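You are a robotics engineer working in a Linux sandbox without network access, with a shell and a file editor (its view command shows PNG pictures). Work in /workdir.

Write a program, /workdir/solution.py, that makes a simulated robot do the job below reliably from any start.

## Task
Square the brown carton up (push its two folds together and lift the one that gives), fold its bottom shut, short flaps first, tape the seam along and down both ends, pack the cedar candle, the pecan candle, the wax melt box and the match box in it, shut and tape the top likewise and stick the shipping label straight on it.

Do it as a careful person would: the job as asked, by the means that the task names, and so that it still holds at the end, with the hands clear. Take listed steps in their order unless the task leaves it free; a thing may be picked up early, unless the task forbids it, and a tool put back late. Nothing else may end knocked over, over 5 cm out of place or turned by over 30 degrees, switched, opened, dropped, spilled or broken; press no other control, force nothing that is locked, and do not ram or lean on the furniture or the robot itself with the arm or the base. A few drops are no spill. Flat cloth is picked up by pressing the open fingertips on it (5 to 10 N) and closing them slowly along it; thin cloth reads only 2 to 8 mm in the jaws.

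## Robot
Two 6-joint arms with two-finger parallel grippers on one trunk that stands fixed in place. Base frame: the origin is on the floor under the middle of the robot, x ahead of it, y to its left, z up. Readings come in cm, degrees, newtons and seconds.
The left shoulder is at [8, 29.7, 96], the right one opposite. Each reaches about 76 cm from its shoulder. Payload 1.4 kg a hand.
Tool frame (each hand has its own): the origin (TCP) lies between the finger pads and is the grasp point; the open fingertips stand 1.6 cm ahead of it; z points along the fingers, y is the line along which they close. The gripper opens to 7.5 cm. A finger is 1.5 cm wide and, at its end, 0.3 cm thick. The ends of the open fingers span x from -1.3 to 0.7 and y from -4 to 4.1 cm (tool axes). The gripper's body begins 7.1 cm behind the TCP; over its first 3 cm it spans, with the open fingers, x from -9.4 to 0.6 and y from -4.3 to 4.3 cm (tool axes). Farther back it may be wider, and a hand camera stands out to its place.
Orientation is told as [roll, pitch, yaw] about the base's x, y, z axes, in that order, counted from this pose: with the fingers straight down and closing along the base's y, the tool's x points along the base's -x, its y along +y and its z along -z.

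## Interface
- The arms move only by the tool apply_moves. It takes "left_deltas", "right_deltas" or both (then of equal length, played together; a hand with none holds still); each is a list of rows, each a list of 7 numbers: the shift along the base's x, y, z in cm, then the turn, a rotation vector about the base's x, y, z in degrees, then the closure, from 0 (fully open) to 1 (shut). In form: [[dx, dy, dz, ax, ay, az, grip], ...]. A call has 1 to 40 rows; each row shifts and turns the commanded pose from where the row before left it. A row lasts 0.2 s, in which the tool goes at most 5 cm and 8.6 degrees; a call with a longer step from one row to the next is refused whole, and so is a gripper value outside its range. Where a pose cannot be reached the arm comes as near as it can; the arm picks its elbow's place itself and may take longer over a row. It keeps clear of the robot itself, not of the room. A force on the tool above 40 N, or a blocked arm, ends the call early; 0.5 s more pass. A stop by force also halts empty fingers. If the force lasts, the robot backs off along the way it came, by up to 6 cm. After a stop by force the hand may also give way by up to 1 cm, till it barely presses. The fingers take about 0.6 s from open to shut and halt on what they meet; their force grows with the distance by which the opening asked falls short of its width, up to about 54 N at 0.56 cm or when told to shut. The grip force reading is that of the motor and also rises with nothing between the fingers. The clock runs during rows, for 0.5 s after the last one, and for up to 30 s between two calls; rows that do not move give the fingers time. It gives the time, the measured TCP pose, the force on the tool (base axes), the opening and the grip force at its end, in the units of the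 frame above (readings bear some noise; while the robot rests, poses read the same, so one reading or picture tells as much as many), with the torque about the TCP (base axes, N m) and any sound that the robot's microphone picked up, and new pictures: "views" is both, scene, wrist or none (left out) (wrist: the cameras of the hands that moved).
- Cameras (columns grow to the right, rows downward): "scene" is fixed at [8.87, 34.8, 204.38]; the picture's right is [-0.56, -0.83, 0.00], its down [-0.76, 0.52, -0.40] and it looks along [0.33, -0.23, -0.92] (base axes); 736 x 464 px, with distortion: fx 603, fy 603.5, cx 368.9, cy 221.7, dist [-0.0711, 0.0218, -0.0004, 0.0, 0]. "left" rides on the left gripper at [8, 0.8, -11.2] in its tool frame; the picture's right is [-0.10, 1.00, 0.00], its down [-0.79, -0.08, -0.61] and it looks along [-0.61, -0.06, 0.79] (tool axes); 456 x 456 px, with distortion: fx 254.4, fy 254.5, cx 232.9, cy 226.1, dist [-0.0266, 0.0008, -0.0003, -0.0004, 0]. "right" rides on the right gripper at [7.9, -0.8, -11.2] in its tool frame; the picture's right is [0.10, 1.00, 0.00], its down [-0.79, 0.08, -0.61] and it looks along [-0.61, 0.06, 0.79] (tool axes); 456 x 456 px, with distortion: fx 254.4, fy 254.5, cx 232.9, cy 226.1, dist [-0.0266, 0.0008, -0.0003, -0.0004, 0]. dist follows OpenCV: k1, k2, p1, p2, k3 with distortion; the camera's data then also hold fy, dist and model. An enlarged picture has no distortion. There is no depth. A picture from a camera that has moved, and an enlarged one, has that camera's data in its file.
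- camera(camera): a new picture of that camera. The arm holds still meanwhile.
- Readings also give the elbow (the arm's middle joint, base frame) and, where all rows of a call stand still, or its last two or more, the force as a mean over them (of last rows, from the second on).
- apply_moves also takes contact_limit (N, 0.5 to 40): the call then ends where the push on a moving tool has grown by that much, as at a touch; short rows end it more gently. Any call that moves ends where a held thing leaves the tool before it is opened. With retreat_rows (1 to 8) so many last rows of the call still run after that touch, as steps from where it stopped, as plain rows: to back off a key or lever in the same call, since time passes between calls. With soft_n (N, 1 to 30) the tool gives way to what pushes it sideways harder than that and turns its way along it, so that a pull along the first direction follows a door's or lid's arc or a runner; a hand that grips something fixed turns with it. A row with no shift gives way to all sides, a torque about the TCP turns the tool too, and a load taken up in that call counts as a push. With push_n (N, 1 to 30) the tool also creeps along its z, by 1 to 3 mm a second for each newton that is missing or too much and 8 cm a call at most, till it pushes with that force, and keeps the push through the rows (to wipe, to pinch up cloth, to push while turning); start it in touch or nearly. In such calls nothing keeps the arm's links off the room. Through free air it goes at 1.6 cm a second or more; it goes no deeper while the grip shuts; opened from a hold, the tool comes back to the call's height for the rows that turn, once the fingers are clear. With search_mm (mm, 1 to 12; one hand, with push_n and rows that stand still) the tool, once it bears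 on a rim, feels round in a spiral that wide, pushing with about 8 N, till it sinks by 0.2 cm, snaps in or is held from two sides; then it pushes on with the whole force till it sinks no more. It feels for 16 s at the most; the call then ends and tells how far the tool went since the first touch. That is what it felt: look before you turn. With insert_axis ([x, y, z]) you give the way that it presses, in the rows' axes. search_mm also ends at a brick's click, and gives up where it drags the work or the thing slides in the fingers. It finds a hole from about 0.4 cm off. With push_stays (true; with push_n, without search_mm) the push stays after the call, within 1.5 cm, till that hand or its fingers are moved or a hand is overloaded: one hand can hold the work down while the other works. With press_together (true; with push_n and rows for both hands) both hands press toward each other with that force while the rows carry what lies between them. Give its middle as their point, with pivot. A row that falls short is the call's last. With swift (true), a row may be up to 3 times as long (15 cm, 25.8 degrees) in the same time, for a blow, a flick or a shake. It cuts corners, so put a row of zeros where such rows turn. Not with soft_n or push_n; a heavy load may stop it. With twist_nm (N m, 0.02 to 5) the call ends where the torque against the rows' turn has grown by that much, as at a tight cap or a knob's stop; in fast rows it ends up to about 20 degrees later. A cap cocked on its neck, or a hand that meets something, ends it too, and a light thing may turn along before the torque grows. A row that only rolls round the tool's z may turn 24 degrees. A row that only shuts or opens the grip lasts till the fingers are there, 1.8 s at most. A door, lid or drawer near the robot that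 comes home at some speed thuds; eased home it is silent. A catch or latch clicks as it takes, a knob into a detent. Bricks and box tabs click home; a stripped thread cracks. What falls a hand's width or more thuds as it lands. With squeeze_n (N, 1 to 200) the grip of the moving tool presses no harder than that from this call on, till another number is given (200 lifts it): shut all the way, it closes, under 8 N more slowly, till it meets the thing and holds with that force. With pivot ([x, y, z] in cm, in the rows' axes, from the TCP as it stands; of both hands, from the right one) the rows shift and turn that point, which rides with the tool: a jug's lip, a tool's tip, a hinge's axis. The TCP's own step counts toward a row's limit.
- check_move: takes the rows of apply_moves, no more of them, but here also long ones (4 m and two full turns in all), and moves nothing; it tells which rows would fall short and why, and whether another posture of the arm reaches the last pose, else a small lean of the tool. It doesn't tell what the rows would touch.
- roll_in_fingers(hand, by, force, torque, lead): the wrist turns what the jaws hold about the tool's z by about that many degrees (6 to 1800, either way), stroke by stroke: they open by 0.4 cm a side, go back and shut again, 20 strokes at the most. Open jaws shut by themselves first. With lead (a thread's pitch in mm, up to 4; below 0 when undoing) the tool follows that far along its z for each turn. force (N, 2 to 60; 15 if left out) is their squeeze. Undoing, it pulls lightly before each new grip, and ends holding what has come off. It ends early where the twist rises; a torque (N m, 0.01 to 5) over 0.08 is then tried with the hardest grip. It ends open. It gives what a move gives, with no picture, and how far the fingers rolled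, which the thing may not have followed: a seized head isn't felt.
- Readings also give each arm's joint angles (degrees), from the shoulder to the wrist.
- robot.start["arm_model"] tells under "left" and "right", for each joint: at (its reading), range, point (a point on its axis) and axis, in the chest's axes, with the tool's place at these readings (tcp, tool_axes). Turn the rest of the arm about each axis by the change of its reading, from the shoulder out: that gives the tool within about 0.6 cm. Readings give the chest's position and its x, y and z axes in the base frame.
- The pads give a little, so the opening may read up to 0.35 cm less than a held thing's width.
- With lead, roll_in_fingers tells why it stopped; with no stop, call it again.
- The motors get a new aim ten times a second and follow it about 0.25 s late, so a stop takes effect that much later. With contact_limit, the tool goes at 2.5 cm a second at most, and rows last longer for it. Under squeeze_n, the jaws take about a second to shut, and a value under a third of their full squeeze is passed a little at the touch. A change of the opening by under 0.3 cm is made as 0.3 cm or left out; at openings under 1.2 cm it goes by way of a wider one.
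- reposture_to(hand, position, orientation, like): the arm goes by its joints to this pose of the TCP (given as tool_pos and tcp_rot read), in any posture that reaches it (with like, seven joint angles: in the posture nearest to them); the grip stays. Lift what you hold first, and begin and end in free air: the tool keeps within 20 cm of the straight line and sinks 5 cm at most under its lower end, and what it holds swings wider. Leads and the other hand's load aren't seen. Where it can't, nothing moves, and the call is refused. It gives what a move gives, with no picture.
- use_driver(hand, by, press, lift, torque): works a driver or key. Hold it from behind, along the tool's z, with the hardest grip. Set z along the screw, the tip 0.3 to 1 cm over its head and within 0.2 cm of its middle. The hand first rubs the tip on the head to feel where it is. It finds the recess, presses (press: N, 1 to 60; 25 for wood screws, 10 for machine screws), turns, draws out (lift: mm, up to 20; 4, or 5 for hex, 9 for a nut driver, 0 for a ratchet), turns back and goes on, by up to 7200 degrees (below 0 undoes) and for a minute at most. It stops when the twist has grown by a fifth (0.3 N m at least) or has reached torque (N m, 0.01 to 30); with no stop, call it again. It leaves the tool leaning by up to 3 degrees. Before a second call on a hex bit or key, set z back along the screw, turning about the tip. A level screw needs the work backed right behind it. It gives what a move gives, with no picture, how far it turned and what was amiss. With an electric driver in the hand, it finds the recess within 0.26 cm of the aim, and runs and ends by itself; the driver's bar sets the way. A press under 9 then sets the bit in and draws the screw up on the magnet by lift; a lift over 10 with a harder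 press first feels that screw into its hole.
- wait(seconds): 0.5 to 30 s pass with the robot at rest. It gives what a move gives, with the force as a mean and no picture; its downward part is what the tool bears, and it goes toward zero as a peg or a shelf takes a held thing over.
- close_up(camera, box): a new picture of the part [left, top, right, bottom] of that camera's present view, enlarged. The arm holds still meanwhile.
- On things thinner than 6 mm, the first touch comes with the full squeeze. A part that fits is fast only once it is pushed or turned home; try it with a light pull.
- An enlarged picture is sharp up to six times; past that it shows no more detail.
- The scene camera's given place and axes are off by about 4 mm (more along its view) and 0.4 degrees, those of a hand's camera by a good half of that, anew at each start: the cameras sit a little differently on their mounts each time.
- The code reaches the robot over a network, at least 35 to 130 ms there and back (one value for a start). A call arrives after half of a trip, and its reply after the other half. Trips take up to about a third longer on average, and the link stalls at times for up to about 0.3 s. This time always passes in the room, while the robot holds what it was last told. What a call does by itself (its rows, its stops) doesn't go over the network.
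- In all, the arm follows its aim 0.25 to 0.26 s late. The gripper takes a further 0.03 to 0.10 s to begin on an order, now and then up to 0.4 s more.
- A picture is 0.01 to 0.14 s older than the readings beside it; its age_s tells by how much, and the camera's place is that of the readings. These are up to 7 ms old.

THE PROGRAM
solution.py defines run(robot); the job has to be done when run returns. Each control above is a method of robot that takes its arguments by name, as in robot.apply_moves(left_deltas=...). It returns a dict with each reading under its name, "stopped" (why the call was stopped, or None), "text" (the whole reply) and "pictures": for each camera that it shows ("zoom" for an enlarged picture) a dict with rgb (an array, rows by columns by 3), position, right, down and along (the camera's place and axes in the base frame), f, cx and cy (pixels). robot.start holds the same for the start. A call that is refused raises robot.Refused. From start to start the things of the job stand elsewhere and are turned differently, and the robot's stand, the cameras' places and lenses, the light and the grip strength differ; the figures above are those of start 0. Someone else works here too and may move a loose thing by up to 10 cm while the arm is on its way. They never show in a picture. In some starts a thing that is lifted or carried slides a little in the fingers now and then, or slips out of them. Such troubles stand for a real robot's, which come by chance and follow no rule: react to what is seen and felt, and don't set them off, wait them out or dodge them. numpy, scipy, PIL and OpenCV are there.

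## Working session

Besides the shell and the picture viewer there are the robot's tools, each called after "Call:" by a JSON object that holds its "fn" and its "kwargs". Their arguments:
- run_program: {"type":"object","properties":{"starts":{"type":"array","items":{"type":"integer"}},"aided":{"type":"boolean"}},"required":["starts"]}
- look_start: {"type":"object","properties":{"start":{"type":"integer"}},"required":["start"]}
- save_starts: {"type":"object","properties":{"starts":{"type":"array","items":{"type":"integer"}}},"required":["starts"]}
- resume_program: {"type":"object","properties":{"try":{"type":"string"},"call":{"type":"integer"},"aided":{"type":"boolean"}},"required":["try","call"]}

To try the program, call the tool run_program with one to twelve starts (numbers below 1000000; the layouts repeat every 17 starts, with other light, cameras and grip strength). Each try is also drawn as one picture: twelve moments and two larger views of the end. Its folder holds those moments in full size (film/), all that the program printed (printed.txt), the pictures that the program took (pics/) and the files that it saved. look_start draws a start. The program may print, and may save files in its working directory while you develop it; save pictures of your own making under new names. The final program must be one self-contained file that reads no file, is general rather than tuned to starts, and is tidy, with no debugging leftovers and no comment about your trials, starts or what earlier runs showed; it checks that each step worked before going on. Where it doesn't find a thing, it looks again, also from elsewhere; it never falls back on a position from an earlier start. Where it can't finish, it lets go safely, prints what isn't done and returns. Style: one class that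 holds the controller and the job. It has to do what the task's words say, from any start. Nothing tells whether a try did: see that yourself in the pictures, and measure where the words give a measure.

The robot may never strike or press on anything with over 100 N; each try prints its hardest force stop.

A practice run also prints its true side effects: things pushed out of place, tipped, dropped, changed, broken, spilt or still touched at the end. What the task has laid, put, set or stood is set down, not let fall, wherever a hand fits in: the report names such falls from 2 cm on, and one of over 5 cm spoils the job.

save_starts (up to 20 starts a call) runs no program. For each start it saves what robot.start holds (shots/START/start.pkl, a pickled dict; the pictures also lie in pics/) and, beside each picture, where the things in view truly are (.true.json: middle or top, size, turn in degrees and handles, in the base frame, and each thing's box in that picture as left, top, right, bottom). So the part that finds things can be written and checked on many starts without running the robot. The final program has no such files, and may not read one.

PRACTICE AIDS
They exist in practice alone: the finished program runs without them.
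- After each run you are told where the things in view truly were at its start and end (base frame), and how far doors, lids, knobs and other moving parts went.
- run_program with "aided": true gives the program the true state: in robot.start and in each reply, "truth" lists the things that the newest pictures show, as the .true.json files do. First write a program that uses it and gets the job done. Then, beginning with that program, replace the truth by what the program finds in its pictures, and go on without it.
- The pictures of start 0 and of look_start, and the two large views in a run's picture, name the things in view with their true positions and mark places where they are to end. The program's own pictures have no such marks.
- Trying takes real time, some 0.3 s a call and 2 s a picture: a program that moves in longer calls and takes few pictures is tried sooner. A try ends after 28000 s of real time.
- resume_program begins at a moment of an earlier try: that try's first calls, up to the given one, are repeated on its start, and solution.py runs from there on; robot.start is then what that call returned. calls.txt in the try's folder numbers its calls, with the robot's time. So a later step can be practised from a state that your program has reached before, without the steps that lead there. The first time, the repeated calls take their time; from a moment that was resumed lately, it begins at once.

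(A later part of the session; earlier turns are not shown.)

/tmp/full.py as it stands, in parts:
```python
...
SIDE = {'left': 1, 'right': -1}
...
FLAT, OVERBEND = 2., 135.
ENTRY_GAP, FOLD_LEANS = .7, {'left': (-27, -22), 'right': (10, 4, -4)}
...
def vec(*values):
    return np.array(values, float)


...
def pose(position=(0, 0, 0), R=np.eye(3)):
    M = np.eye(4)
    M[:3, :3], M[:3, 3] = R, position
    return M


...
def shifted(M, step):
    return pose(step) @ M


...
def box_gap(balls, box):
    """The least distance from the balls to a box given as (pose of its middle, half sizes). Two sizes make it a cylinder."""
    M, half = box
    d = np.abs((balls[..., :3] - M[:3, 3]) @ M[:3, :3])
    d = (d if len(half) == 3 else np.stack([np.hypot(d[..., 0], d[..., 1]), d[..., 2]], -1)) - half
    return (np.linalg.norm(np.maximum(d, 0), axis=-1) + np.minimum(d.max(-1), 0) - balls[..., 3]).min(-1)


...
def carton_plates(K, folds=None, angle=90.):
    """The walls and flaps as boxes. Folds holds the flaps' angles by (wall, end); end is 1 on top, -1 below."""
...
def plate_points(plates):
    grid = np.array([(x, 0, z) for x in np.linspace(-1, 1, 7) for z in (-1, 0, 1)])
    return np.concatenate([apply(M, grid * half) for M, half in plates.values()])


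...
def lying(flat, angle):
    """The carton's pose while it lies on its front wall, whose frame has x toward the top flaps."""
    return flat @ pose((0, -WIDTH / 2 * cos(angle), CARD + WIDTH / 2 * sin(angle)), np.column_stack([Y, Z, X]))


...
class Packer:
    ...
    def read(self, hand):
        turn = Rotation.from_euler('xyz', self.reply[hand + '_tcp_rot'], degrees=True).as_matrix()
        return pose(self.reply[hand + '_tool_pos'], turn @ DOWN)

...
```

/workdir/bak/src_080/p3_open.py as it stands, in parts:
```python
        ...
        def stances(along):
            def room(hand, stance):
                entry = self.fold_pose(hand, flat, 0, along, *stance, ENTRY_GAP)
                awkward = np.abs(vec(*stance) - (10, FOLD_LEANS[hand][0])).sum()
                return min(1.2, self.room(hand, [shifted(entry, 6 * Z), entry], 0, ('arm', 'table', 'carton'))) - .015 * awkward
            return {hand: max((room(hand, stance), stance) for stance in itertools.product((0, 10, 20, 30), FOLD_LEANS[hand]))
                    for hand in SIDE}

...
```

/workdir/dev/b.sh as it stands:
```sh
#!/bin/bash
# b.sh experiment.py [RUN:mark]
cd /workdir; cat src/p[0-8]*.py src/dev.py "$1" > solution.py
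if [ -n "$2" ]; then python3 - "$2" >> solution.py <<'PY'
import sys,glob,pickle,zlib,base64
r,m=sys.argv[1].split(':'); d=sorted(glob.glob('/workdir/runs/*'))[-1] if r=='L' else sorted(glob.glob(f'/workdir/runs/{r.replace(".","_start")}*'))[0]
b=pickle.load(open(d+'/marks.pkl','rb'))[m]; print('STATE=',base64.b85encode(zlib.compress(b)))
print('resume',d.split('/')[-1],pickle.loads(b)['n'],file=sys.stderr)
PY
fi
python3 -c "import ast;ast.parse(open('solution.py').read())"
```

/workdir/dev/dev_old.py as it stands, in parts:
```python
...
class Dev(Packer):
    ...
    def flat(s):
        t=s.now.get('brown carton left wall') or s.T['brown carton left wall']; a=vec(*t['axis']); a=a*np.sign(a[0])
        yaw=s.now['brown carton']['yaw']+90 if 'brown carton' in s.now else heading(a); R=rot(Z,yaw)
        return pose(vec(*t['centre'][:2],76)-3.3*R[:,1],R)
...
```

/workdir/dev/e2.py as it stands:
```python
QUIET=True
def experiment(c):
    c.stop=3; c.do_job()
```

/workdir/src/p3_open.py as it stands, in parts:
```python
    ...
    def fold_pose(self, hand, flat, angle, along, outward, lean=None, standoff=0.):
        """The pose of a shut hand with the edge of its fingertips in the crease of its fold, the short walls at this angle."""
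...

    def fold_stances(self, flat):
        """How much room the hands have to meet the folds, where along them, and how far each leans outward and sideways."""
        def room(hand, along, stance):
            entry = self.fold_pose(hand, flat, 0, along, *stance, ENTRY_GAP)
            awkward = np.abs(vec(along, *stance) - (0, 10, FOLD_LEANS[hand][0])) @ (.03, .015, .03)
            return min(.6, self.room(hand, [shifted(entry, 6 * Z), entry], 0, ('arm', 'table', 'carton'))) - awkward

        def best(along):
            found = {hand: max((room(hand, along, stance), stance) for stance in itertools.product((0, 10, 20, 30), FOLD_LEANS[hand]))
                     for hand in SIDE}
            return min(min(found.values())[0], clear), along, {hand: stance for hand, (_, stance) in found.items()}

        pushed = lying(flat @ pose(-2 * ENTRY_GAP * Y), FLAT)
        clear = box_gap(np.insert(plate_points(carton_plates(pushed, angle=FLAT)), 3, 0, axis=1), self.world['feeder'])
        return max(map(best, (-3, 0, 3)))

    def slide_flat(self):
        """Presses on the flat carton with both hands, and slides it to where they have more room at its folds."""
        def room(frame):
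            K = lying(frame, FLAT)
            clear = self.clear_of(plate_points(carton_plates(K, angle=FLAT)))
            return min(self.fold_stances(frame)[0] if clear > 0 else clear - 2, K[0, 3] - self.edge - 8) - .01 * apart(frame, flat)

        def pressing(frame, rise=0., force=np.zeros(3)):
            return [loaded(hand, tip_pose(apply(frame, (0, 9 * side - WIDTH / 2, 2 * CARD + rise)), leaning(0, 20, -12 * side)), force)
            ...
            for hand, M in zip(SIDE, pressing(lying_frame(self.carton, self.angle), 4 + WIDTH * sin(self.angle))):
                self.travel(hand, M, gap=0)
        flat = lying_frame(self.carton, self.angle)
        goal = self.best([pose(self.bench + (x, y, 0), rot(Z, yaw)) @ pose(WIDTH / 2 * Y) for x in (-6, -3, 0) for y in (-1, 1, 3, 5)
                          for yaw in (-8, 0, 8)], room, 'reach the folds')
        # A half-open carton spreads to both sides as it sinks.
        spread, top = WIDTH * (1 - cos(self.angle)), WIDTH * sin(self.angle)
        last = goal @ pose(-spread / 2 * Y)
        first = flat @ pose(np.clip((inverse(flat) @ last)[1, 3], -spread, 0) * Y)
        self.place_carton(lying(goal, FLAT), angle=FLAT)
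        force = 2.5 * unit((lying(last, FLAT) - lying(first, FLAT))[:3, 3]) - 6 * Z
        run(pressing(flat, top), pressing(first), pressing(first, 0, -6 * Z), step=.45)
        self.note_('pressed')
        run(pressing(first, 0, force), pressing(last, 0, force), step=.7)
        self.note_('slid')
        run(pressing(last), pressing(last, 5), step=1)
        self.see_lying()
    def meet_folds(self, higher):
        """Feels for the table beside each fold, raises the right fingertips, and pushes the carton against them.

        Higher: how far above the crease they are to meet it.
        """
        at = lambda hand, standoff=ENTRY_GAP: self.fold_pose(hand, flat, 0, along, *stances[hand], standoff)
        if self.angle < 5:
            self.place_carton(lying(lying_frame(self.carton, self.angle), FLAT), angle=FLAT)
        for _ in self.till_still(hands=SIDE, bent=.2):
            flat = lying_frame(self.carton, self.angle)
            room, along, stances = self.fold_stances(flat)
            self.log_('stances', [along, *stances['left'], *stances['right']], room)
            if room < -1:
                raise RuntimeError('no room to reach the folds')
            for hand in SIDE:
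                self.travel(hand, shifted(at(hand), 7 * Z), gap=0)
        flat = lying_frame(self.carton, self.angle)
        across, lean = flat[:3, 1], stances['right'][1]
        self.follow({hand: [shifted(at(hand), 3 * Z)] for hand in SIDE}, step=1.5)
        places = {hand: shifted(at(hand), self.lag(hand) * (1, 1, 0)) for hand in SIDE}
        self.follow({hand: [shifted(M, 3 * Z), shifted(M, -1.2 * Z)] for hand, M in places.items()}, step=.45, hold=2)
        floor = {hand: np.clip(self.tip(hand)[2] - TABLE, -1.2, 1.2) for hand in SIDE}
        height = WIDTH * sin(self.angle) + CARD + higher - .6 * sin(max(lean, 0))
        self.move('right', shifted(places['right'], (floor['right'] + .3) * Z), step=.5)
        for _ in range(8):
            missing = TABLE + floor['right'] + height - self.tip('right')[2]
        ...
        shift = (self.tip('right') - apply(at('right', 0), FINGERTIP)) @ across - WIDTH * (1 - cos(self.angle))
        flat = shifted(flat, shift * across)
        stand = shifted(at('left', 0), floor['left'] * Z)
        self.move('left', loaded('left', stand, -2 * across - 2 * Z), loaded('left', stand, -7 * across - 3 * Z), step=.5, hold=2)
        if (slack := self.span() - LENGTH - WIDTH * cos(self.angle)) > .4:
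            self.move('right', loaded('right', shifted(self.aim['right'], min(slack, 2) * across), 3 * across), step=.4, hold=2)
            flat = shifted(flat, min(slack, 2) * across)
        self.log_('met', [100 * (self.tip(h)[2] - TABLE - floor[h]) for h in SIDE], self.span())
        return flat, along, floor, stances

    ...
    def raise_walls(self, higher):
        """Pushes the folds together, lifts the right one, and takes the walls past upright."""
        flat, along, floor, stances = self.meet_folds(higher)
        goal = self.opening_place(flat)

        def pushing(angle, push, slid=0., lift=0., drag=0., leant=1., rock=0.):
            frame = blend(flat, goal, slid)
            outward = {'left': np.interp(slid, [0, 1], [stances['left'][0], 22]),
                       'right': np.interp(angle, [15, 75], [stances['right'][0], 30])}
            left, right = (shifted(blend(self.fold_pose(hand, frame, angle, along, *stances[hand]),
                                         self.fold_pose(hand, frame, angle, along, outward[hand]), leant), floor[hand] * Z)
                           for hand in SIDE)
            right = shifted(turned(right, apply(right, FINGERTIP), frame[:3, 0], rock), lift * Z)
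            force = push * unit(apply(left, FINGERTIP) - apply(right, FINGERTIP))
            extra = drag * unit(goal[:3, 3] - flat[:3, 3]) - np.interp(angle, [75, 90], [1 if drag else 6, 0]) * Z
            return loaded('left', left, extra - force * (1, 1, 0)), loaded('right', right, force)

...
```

```bash
cd /workdir; for s in 221 204 240; do echo == $s; sed -n '/@s2/,$p' runs/110_start$s/log.txt | cut -c1-420; done
```

```text
== 221
@s2=40 t73 edge 29.5 board [67.0 8.5] 26 bench [48 0] gun[0.0 0.2]-1 mat[-0.1 0.2]-0 wax[0.0 0.0]-1 ced[-0.1 0.1] pec[-0.1 0.1] shi[-0.2 -0.1]0 [39 59]
<stances: [-3 10 -27 10 10] 0.5> #45 saw q0.91/3  err[-0.2 0.1 -0.1]-0,-0 | 
<raised: [-7] -0.1 -0.2> <met: [9 88] 35.6> <open the carton: [44.0 -3.0 76.0]-0 1.9> <45: [15] 32.2 10.6> #63 saw q0.86/1  err[0.2 0.0 -3.0]-0,12 | rb-5 w76 K[46.6 -7.5 86.6] tilt[-0.27 0.96 -0.02]

@s3=63 t118 The carton is packed, taped and labelled.
== 204
@s2=40 t74 edge 30.0 board [67.0 7.7] 25 bench [48 0] gun[0.1 -0.1]-0 mat[0.1 -0.1]0 wax[0.1 -0.2]-1 ced[0.1 -0.1] pec[0.1 -0.1] shi[0.3 0.0]0 [39 59]
<stances: [-3 10 -27 10 10] 0.5> #45 saw q0.86/3  err[0.0 0.0 0.0]-0,0 | 
<raised: [6] 0.0 -0.2> <met: [18 81] 35.4> <open the carton: [44.0 -3.1 76.0]-0 1.9> <45: [15] 31.7 10.9> #61 saw q0.61/1  err[0.2 -0.6 -2.9]1,16 | rb-4 w77 K[45.9 -12.1 86.5] x91 tilt[-0.27 0.96 -0.01]
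#64 saw q0.56/1  err[2.3 -2.9 -4.5]0,-46 | w62 K[41.0 -13.9 82.8] x111
#65 saw q0.88/1  err[0.0 -0.1 0.0]0,0 | 
#66 saw q0.89/1  err[0.0 -0.1 0.0]0,-0 | 
#67 saw q0.88/1  err[0.0 -0.1 0.0]0,1 | 
#72 saw q0.80/3  err[0.1 -0.2 -0.1]0,-0 | 
<reach the folds: [43.5 6.1 76.0]-8 0.4>   #73 STOP in row 40 (right hand): the force on the tool passed its limit at 42 N (the r 
  #74 STOP in row 13 (right hand): the force on the tool passed its limit at 44 N (the r 
#78 saw q0.88/3  err[0.0 0.1 0.0]-0,0 | w13 K[43.4 -3.1 78.0] x101
<stances: [-3 10 -27 30 10] 0.1> #87 saw q0.60/3  err[0.1 -0.2 -0.8]-0,-6 | w19 K[43.4 -2.8 78.8]
<raised: [2] -0.1 0.0> <met: [49 365] 35.0> <open the carton: [44.0 -3.1 76.0]6 1.9> <45: [15] 28.2 9.2> #105 saw q0.89/1  err[0.0 -0.1 0.0]0,-0 | w76 K[44.1 -3.7 83.4] x102
<upright: [1] -0.2> #117 saw q0.95/1  err[0.0 -0.1 0.0]-0,0 | w88 K[44.0 -3.2 83.6]

@s3=117 t221 The carton is packed, taped and labelled.
== 240
@s2=40 t66 edge 34.5 board [71.0 0.5] 26 bench [53 -4] gun[-0.1 0.3]-1 mat[-0.3 0.3]-1 wax[-0.3 0.3]-1 ced[-0.3 0.3] pec[-0.4 0.4] shi[-0.2 0.4]-0 False
#45 saw q0.82/3  err[-0.3 0.2 -0.2]-0,-0 | K[50.6 -4.0 76.7]
<reach the folds: [47.8 6.4 76.0]-8 0.5> #51 saw q0.82/3  err[-0.3 0.3 -0.1]-0,0 | K[48.0 -1.7 76.7] x83
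<stances: [-3 10 -27 20 10] 0.4> #56 saw q0.89/3  err[-0.3 0.1 -0.1]-0,-0 | 
<raised: [-7] 0.1 0.0> <met: [10 74] 35.6> <open the carton: [42.5 0.2 76.0]-4 1.9> <45: [15] 35.0 8.5> <45: [20] 32.4 11.1> #76 saw q0.97/1  err[-0.3 0.2 0.0]-0,0 | w78 K[43.3 -2.1 83.5] x93
<upright: [1] -0.1> #87 saw q0.95/1  err[-0.3 0.2 0.0]-0,0 | w88 K[43.3 -2.2 83.6]

@s3=87 t156 The carton is packed, taped and labelled.
```

View /workdir/runs/110_start221/film.png

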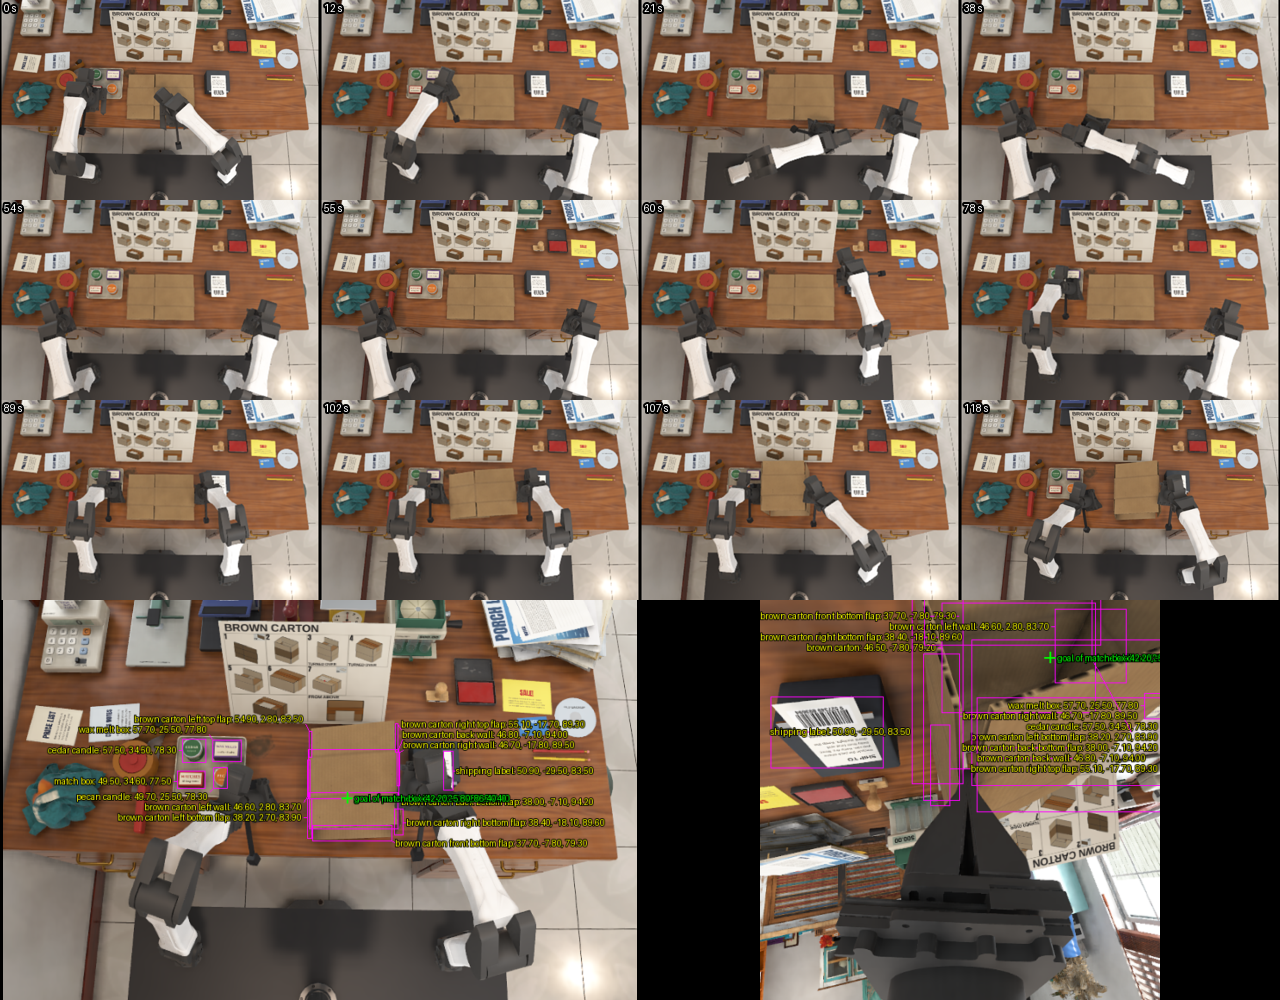

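```bash
cd /workdir && cp -r src bak/src_110 && python3 - <<'E'
p='src/p3_open.py'; s=open(p).read()
a=s.index('    def fold_stances'); b=s.index('    def slide_flat')
s=s[:a]+'''    def fold_stances(self, flat):
        """How much room the hands have to meet the folds, and each one's stance: where along its fold, and how it leans.

        Away from the middle, the fingertips that ride up with the right fold may catch in the slit between two flaps.
        """
        def room(hand, stance):
            entry = self.fold_pose(hand, flat, 0, *stance, ENTRY_GAP)
            awkward = np.abs(vec(*stance) - (0, 10, FOLD_LEANS[hand][0])) @ (.03 if hand == 'left' else .15, .015, .03)
            return min(.6, self.room(hand, [shifted(entry, 6 * Z), entry], 0, ('arm', 'table', 'carton'))) - awkward

        found = {hand: max((room(hand, stance), stance) for stance in itertools.product(alongs, (0, 10, 20, 30), FOLD_LEANS[hand]))
                 for hand, alongs in (('left', (-3, 0, 3)), ('right', (-3, -1.5, 0)))}
        pushed = lying(flat @ pose(-2 * ENTRY_GAP * Y), FLAT)
        clear = box_gap(np.insert(plate_points(carton_plates(pushed, angle=FLAT)), 3, 0, axis=1), self.world['feeder'])
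        return min(min(found.values())[0], clear), {hand: stance for hand, (_, stance) in found.items()}

'''+s[b:]
s=s.replace("self.fold_pose(hand, flat, 0, along, *stances[hand], standoff)","self.fold_pose(hand, flat, 0, *stances[hand], standoff)")
s=s.replace("room, along, stances = self.fold_stances(flat)","room, stances = self.fold_stances(flat)")
s=s.replace("[along, *stances['left'], *stances['right']]","[*stances['left'], *stances['right']]")
s=s.replace("across, lean = flat[:3, 1], stances['right'][1]","across, lean = flat[:3, 1], stances['right'][2]")
s=s.replace("return flat, along, floor, stances","return flat, floor, stances").replace("flat, along, floor, stances = self.meet_folds","flat, floor, stances = self.meet_folds")
s=s.replace("[stances['left'][0], 22]","[stances['left'][1], 22]").replace("[stances['right'][0], 30]","[stances['right'][1], 30]")
s=s.replace("self.fold_pose(hand, frame, angle, along, *stances[hand]),","self.fold_pose(hand, frame, angle, *stances[hand]),")
s=s.replace("self.fold_pose(hand, frame, angle, along, outward[hand])","self.fold_pose(hand, frame, angle, stances[hand][0], outward[hand])")
s=s.replace("[1, 3], -spread, 0) * Y)","[1, 3], -spread, spread) * Y)")
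open(p,'w').write(s)
E
grep -n "along" src/p3_open.py | cut -c1-150; grep -n "FOLD_LEANS =" src/*.py; cat dev/dall.sh; for i in $(seq 0 16); do echo -n "$i: "; grep -ao "<stances[^>]*>\|<reach the folds[^>]*>\|<open the[^>]*>" /tmp/d$i.txt | tr '\n' ' '; echo; done
dev/b.sh dev/e2.py; dev/dall.sh >/dev/null 2>&1; echo; for i in $(seq 0 16); do echo -n "$i: "; grep -ao "<stances[^>]*>\|<reach the folds[^>]*>\|<open the[^>]*>" /tmp/d$i.txt | tr '\n' ' '; echo; done
```

```text
12:    def fold_pose(self, hand, flat, angle, along, outward, lean=None, standoff=0.):
15:            point = (along, LENGTH / 2 + standoff + np.interp(angle, [0, 60], [.3, .7]), np.interp(angle, [80, 95], [0, .5]))
18:            point, usual = (along, -LENGTH / 2 - WIDTH * cos(angle) - standoff - .3, WIDTH * sin(angle)), 15
35:        """How much room the hands have to meet the folds, and each one's stance: where along its fold, and how it leans.
44:        found = {hand: max((room(hand, stance), stance) for stance in itertools.product(alongs, (0, 10, 20, 30), FOLD_LEANS[hand]))
45:                 for hand, alongs in (('left', (-3, 0, 3)), ('right', (-3, -1.5, 0)))}
src/p0_geom.py:48:ENTRY_GAP, FOLD_LEANS = .7, {'left': (-27, -22), 'right': (10, 4, -4)}
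#!/bin/bash
cp /workdir/solution.py /tmp/full.py
export OMP_NUM_THREADS=1 OPENBLAS_NUM_THREADS=1 SOL=/tmp/full.py
echo ${@:-$(seq 0 16)} | tr ' ' '\n' | xargs -P2 -I{} sh -c 'python3 /workdir/dev/dry.py {} -v > /tmp/d{}.txt 2>&1'
0: <stances: [-3 10 -27 10 10] 0.5> <open the carton: [44.0 -3.0 76.0]0 1.9> 
1: <stances: [-3 10 -27 10 10] 0.5> <open the carton: [37.3 -8.0 76.0]0 1.7> 
2: <reach the folds: [47.3 6.2 76.0]-8 0.4> <stances: [-3 10 -27 10 10] 0.5> <open the carton: [43.0 0.0 76.0]-4 1.9> 
3: <stances: [0 10 -27 20 10] 0.4> <open the carton: [46.0 0.4 76.0]-3 2.0> 
4: <stances: [0 10 -27 30 10] 0.3> <open the carton: [44.0 1.1 76.0]-6 1.9> 
5: <stances: [0 10 -27 10 10] 0.6> <open the carton: [43.0 -0.2 76.0]-1 1.9> 
6: <reach the folds: [36.3 9.2 76.0]0 0.5> <stances: [-3 10 -27 10 10] 0.5> <open the carton: [41.0 -2.0 76.0]-6 1.9> 
7: <stances: [0 10 -27 10 10] 0.6> <open the carton: [41.0 -1.9 76.0]9 1.9> 
8: <stances: [0 10 -22 10 -4] 0.2> <open the carton: [37.3 -8.5 76.0]-4 1.7> 
9: <stances: [3 10 -27 10 4] 0.3> <open the carton: [37.3 -3.5 76.0]-6 1.9> 
10: <reach the folds: [41.3 6.5 76.0]0 0.5> <stances: [0 10 -27 10 10] 0.6> <open the carton: [44.0 -4.7 76.0]0 1.9> 
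11: <reach the folds: [36.3 3.1 76.0]0 0.4> <stances: [0 10 -27 20 10] 0.4> <open the carton: [41.0 -6.1 76.0]-6 1.5> 
12: <reach the folds: [40.3 13.8 76.0]-8 0.6> <stances: [0 10 -27 10 10] 0.6> <open the carton: [44.0 2.6 76.0]-4 1.9> 
13: <stances: [-3 10 -27 10 4] 0.3> <open the carton: [44.0 0.7 76.0]4 2.0> 
14: <reach the folds: [33.3 1.6 76.0]8 0.1> <stances: [0 0 -22 10 -4] 0.2> <open the carton: [37.3 -7.6 76.0]-6 1.5> 
15: <stances: [3 10 -27 10 4] 0.3> <open the carton: [44.0 -6.6 76.0]12 1.8> 
16: <stances: [-3 10 -27 10 10] 0.5> <open the carton: [44.0 5.0 76.0]-6 1.9> 

0: <stances: [-3 10 -27 0 20 10] 0.4> <open the carton: [44.0 -3.0 76.0]0 1.9> 
1: <stances: [-3 10 -27 0 20 10] 0.4> <open the carton: [37.3 -8.0 76.0]0 1.7> 
2: <reach the folds: [47.3 6.2 76.0]-8 0.4> <stances: [-3 10 -27 0 20 10] 0.4> <open the carton: [43.0 0.0 76.0]-4 1.9> 
3: <stances: [0 10 -27 0 20 10] 0.4> <open the carton: [46.0 0.4 76.0]-3 2.0> 
4: <stances: [0 10 -27 0 30 10] 0.3> <open the carton: [44.0 1.1 76.0]-6 1.9> 
5: <stances: [0 10 -27 0 10 10] 0.6> <open the carton: [43.0 -0.2 76.0]-1 1.9> 
6: <reach the folds: [36.3 9.2 76.0]0 0.5> <stances: [-3 10 -27 0 10 10] 0.5> <open the carton: [41.0 -2.0 76.0]-6 1.9> 
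7: <stances: [0 10 -27 0 10 10] 0.6> <open the carton: [41.0 -1.9 76.0]9 1.9> 
8: <stances: [3 10 -27 0 10 -4] 0.2> <open the carton: [37.3 -8.5 76.0]-4 1.7> 
9: <reach the folds: [38.3 5.7 76.0]-8 0.4> <stances: [0 10 -27 0 20 10] 0.4> <open the carton: [37.3 -3.5 76.0]-4 1.9> 
10: <reach the folds: [41.3 6.5 76.0]0 0.5> <stances: [0 10 -27 0 10 10] 0.6> <open the carton: [44.0 -4.7 76.0]0 1.9> 
11: <reach the folds: [37.3 5.1 76.0]-8 0.5> <stances: [-3 10 -27 0 10 10] 0.5> <open the carton: [41.0 -6.1 76.0]-6 1.5> 
12: <reach the folds: [40.3 13.8 76.0]-8 0.6> <stances: [0 10 -27 0 10 10] 0.6> <open the carton: [44.0 2.6 76.0]-4 1.9> 
13: <stances: [0 10 -27 0 10 -4] 0.2> <open the carton: [44.0 0.7 76.0]4 2.0> 
14: <reach the folds: [38.3 1.6 76.0]-8 0.2> <stances: [3 0 -27 0 10 -4] 0.2> <open the carton: [37.3 -7.6 76.0]-6 1.5> 
15: <stances: [0 10 -27 0 10 -4] 0.2> <open the carton: [44.0 -6.6 76.0]12 1.8> 
16: <stances: [-3 10 -27 0 20 10] 0.4> <open the carton: [44.0 5.0 76.0]-6 1.9> 
```

```bash
cd /workdir && python3 - <<'E'
p='src/p3_open.py'; s=open(p).read()
a=s.index('    def fold_stances'); b=s.index('    def slide_flat')
s=s[:a]+'''    def fold_stances(self, flat):
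        """How much room the hands have to meet the folds, and each one's stance: where along its fold, and how it leans.

        The right fingertips, which ride up with their fold, keep away from the slit between the two flaps nearest to the wrist.
        """
        def room(hand, stance):
            entry = self.fold_pose(hand, flat, 0, *stance, ENTRY_GAP)
            awkward = np.abs(vec(*stance) - (0, 10, FOLD_LEANS[hand][0])) @ (.03, .015, .03)
            return min(.6, self.room(hand, [shifted(entry, 6 * Z), entry], 0, ('arm', 'table', 'carton'))) - awkward

        def best(alongs):
            found = {hand: max((room(hand, stance), stance) for stance in itertools.product([along], (0, 10, 20, 30), FOLD_LEANS[hand]))
                     for hand, along in zip(SIDE, alongs)}
            return min(min(found.values())[0], clear), {hand: stance for hand, (_, stance) in found.items()}

        pushed = lying(flat @ pose(-2 * ENTRY_GAP * Y), FLAT)
        clear = box_gap(np.insert(plate_points(carton_plates(pushed, angle=FLAT)), 3, 0, axis=1), self.world['feeder'])
        return max(map(best, [(0, 0), (3, 3), (-3, -.5)]), key=lambda option: option[0])

'''+s[b:]
open(p,'w').write(s)
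E
grep -n "^SIDE" src/*.py
dev/b.sh dev/e2.py; dev/dall.sh >/dev/null 2>&1; echo; for i in $(seq 0 16); do echo -n "$i: "; grep -ao "<stances[^>]*>\|<reach the folds[^>]*>" /tmp/d$i.txt | tr '\n' ' '; echo; done
```

```text
src/p0_geom.py:17:SIDE = {'left': 1, 'right': -1}

0: <stances: [0 10 -22 0 20 10] 0.4> 
1: <stances: [0 10 -22 0 20 10] 0.4> 
2: <reach the folds: [47.3 6.2 76.0]-8 0.4> <stances: [0 20 -27 0 20 10] 0.4> 
3: <stances: [-3 10 -27 0 20 10] 0.4> 
4: <stances: [0 10 -27 0 30 10] 0.3> 
5: <stances: [0 10 -27 0 10 10] 0.6> 
6: <reach the folds: [36.3 9.2 76.0]0 0.5> <stances: [-3 10 -27 0 10 10] 0.5> 
7: <stances: [0 10 -27 0 10 10] 0.6> 
8: <stances: [0 10 -22 0 10 -4] 0.2> 
9: <stances: [3 10 -27 3 10 4] 0.3> 
10: <reach the folds: [41.3 6.5 76.0]0 0.5> <stances: [0 10 -27 0 10 10] 0.6> 
11: <reach the folds: [37.3 5.1 76.0]-8 0.5> <stances: [-3 10 -27 0 10 10] 0.5> 
12: <reach the folds: [40.3 13.8 76.0]-8 0.6> <stances: [0 10 -27 0 10 10] 0.6> 
13: <stances: [0 10 -27 0 10 -4] 0.2> 
14: <reach the folds: [36.3 1.6 76.0]8 0.1> <stances: [-3 0 -27 0 10 -4] 0.2> 
15: <stances: [3 10 -27 3 10 4] 0.3> 
16: <stances: [0 10 -22 0 20 10] 0.4> 
```

```bash
cd /workdir && python3 - <<'E'
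p='src/p3_open.py'; s=open(p).read()
old=s[s.index("        def best(alongs):"):s.index('    def slide_flat')]
new='''        def best(alongs):
            return tuple(zip(*(max((room(hand, stance), stance) for stance in itertools.product([along], (0, 10, 20, 30), FOLD_LEANS[hand]))
                               for hand, along in zip(SIDE, alongs))))

        rooms, stances = max(map(best, [(0, 0), (3, 3), (-3, -.5)]), key=lambda option: sum(option[0]) + min(option[0]))
        pushed = lying(flat @ pose(-2 * ENTRY_GAP * Y), FLAT)
        clear = box_gap(np.insert(plate_points(carton_plates(pushed, angle=FLAT)), 3, 0, axis=1), self.world['feeder'])
        return min(*rooms, clear), dict(zip(SIDE, stances))

'''
s=s.replace(old,new)
open(p,'w').write(s)
E
dev/b.sh dev/e2.py; dev/dall.sh >/dev/null 2>&1; echo; for i in $(seq 0 16); do echo -n "$i: "; grep -ao "<stances[^>]*>\|<reach the folds[^>]*>" /tmp/d$i.txt | tr '\n' ' '; echo; done
```

```text
0: <stances: [-3 10 -27 0 20 10] 0.4> 
1: <stances: [-3 10 -27 0 20 10] 0.4> 
2: <reach the folds: [47.3 6.2 76.0]-8 0.4> <stances: [-3 10 -27 0 20 10] 0.4> 
3: <stances: [-3 10 -27 0 20 10] 0.4> 
4: <stances: [0 10 -27 0 30 10] 0.3> 
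5: <stances: [0 10 -27 0 10 10] 0.6> 
6: <reach the folds: [36.3 9.2 76.0]0 0.5> <stances: [-3 10 -27 0 10 10] 0.5> 
7: <stances: [0 10 -27 0 10 10] 0.6> 
8: <stances: [0 10 -22 0 10 -4] 0.2> 
9: <stances: [3 10 -27 3 10 4] 0.3> 
10: <reach the folds: [41.3 6.5 76.0]0 0.5> <stances: [0 10 -27 0 10 10] 0.6> 
11: <reach the folds: [37.3 5.1 76.0]-8 0.5> <stances: [-3 10 -27 0 10 10] 0.5> 
12: <reach the folds: [40.3 13.8 76.0]-8 0.6> <stances: [0 10 -27 0 10 10] 0.6> 
13: <stances: [0 10 -27 0 10 -4] 0.2> 
14: <reach the folds: [36.3 1.6 76.0]8 0.1> <stances: [-3 0 -27 0 10 -4] 0.2> 
15: <stances: [3 10 -27 3 10 4] 0.3> 
16: <stances: [-3 10 -27 0 20 10] 0.4> 
```

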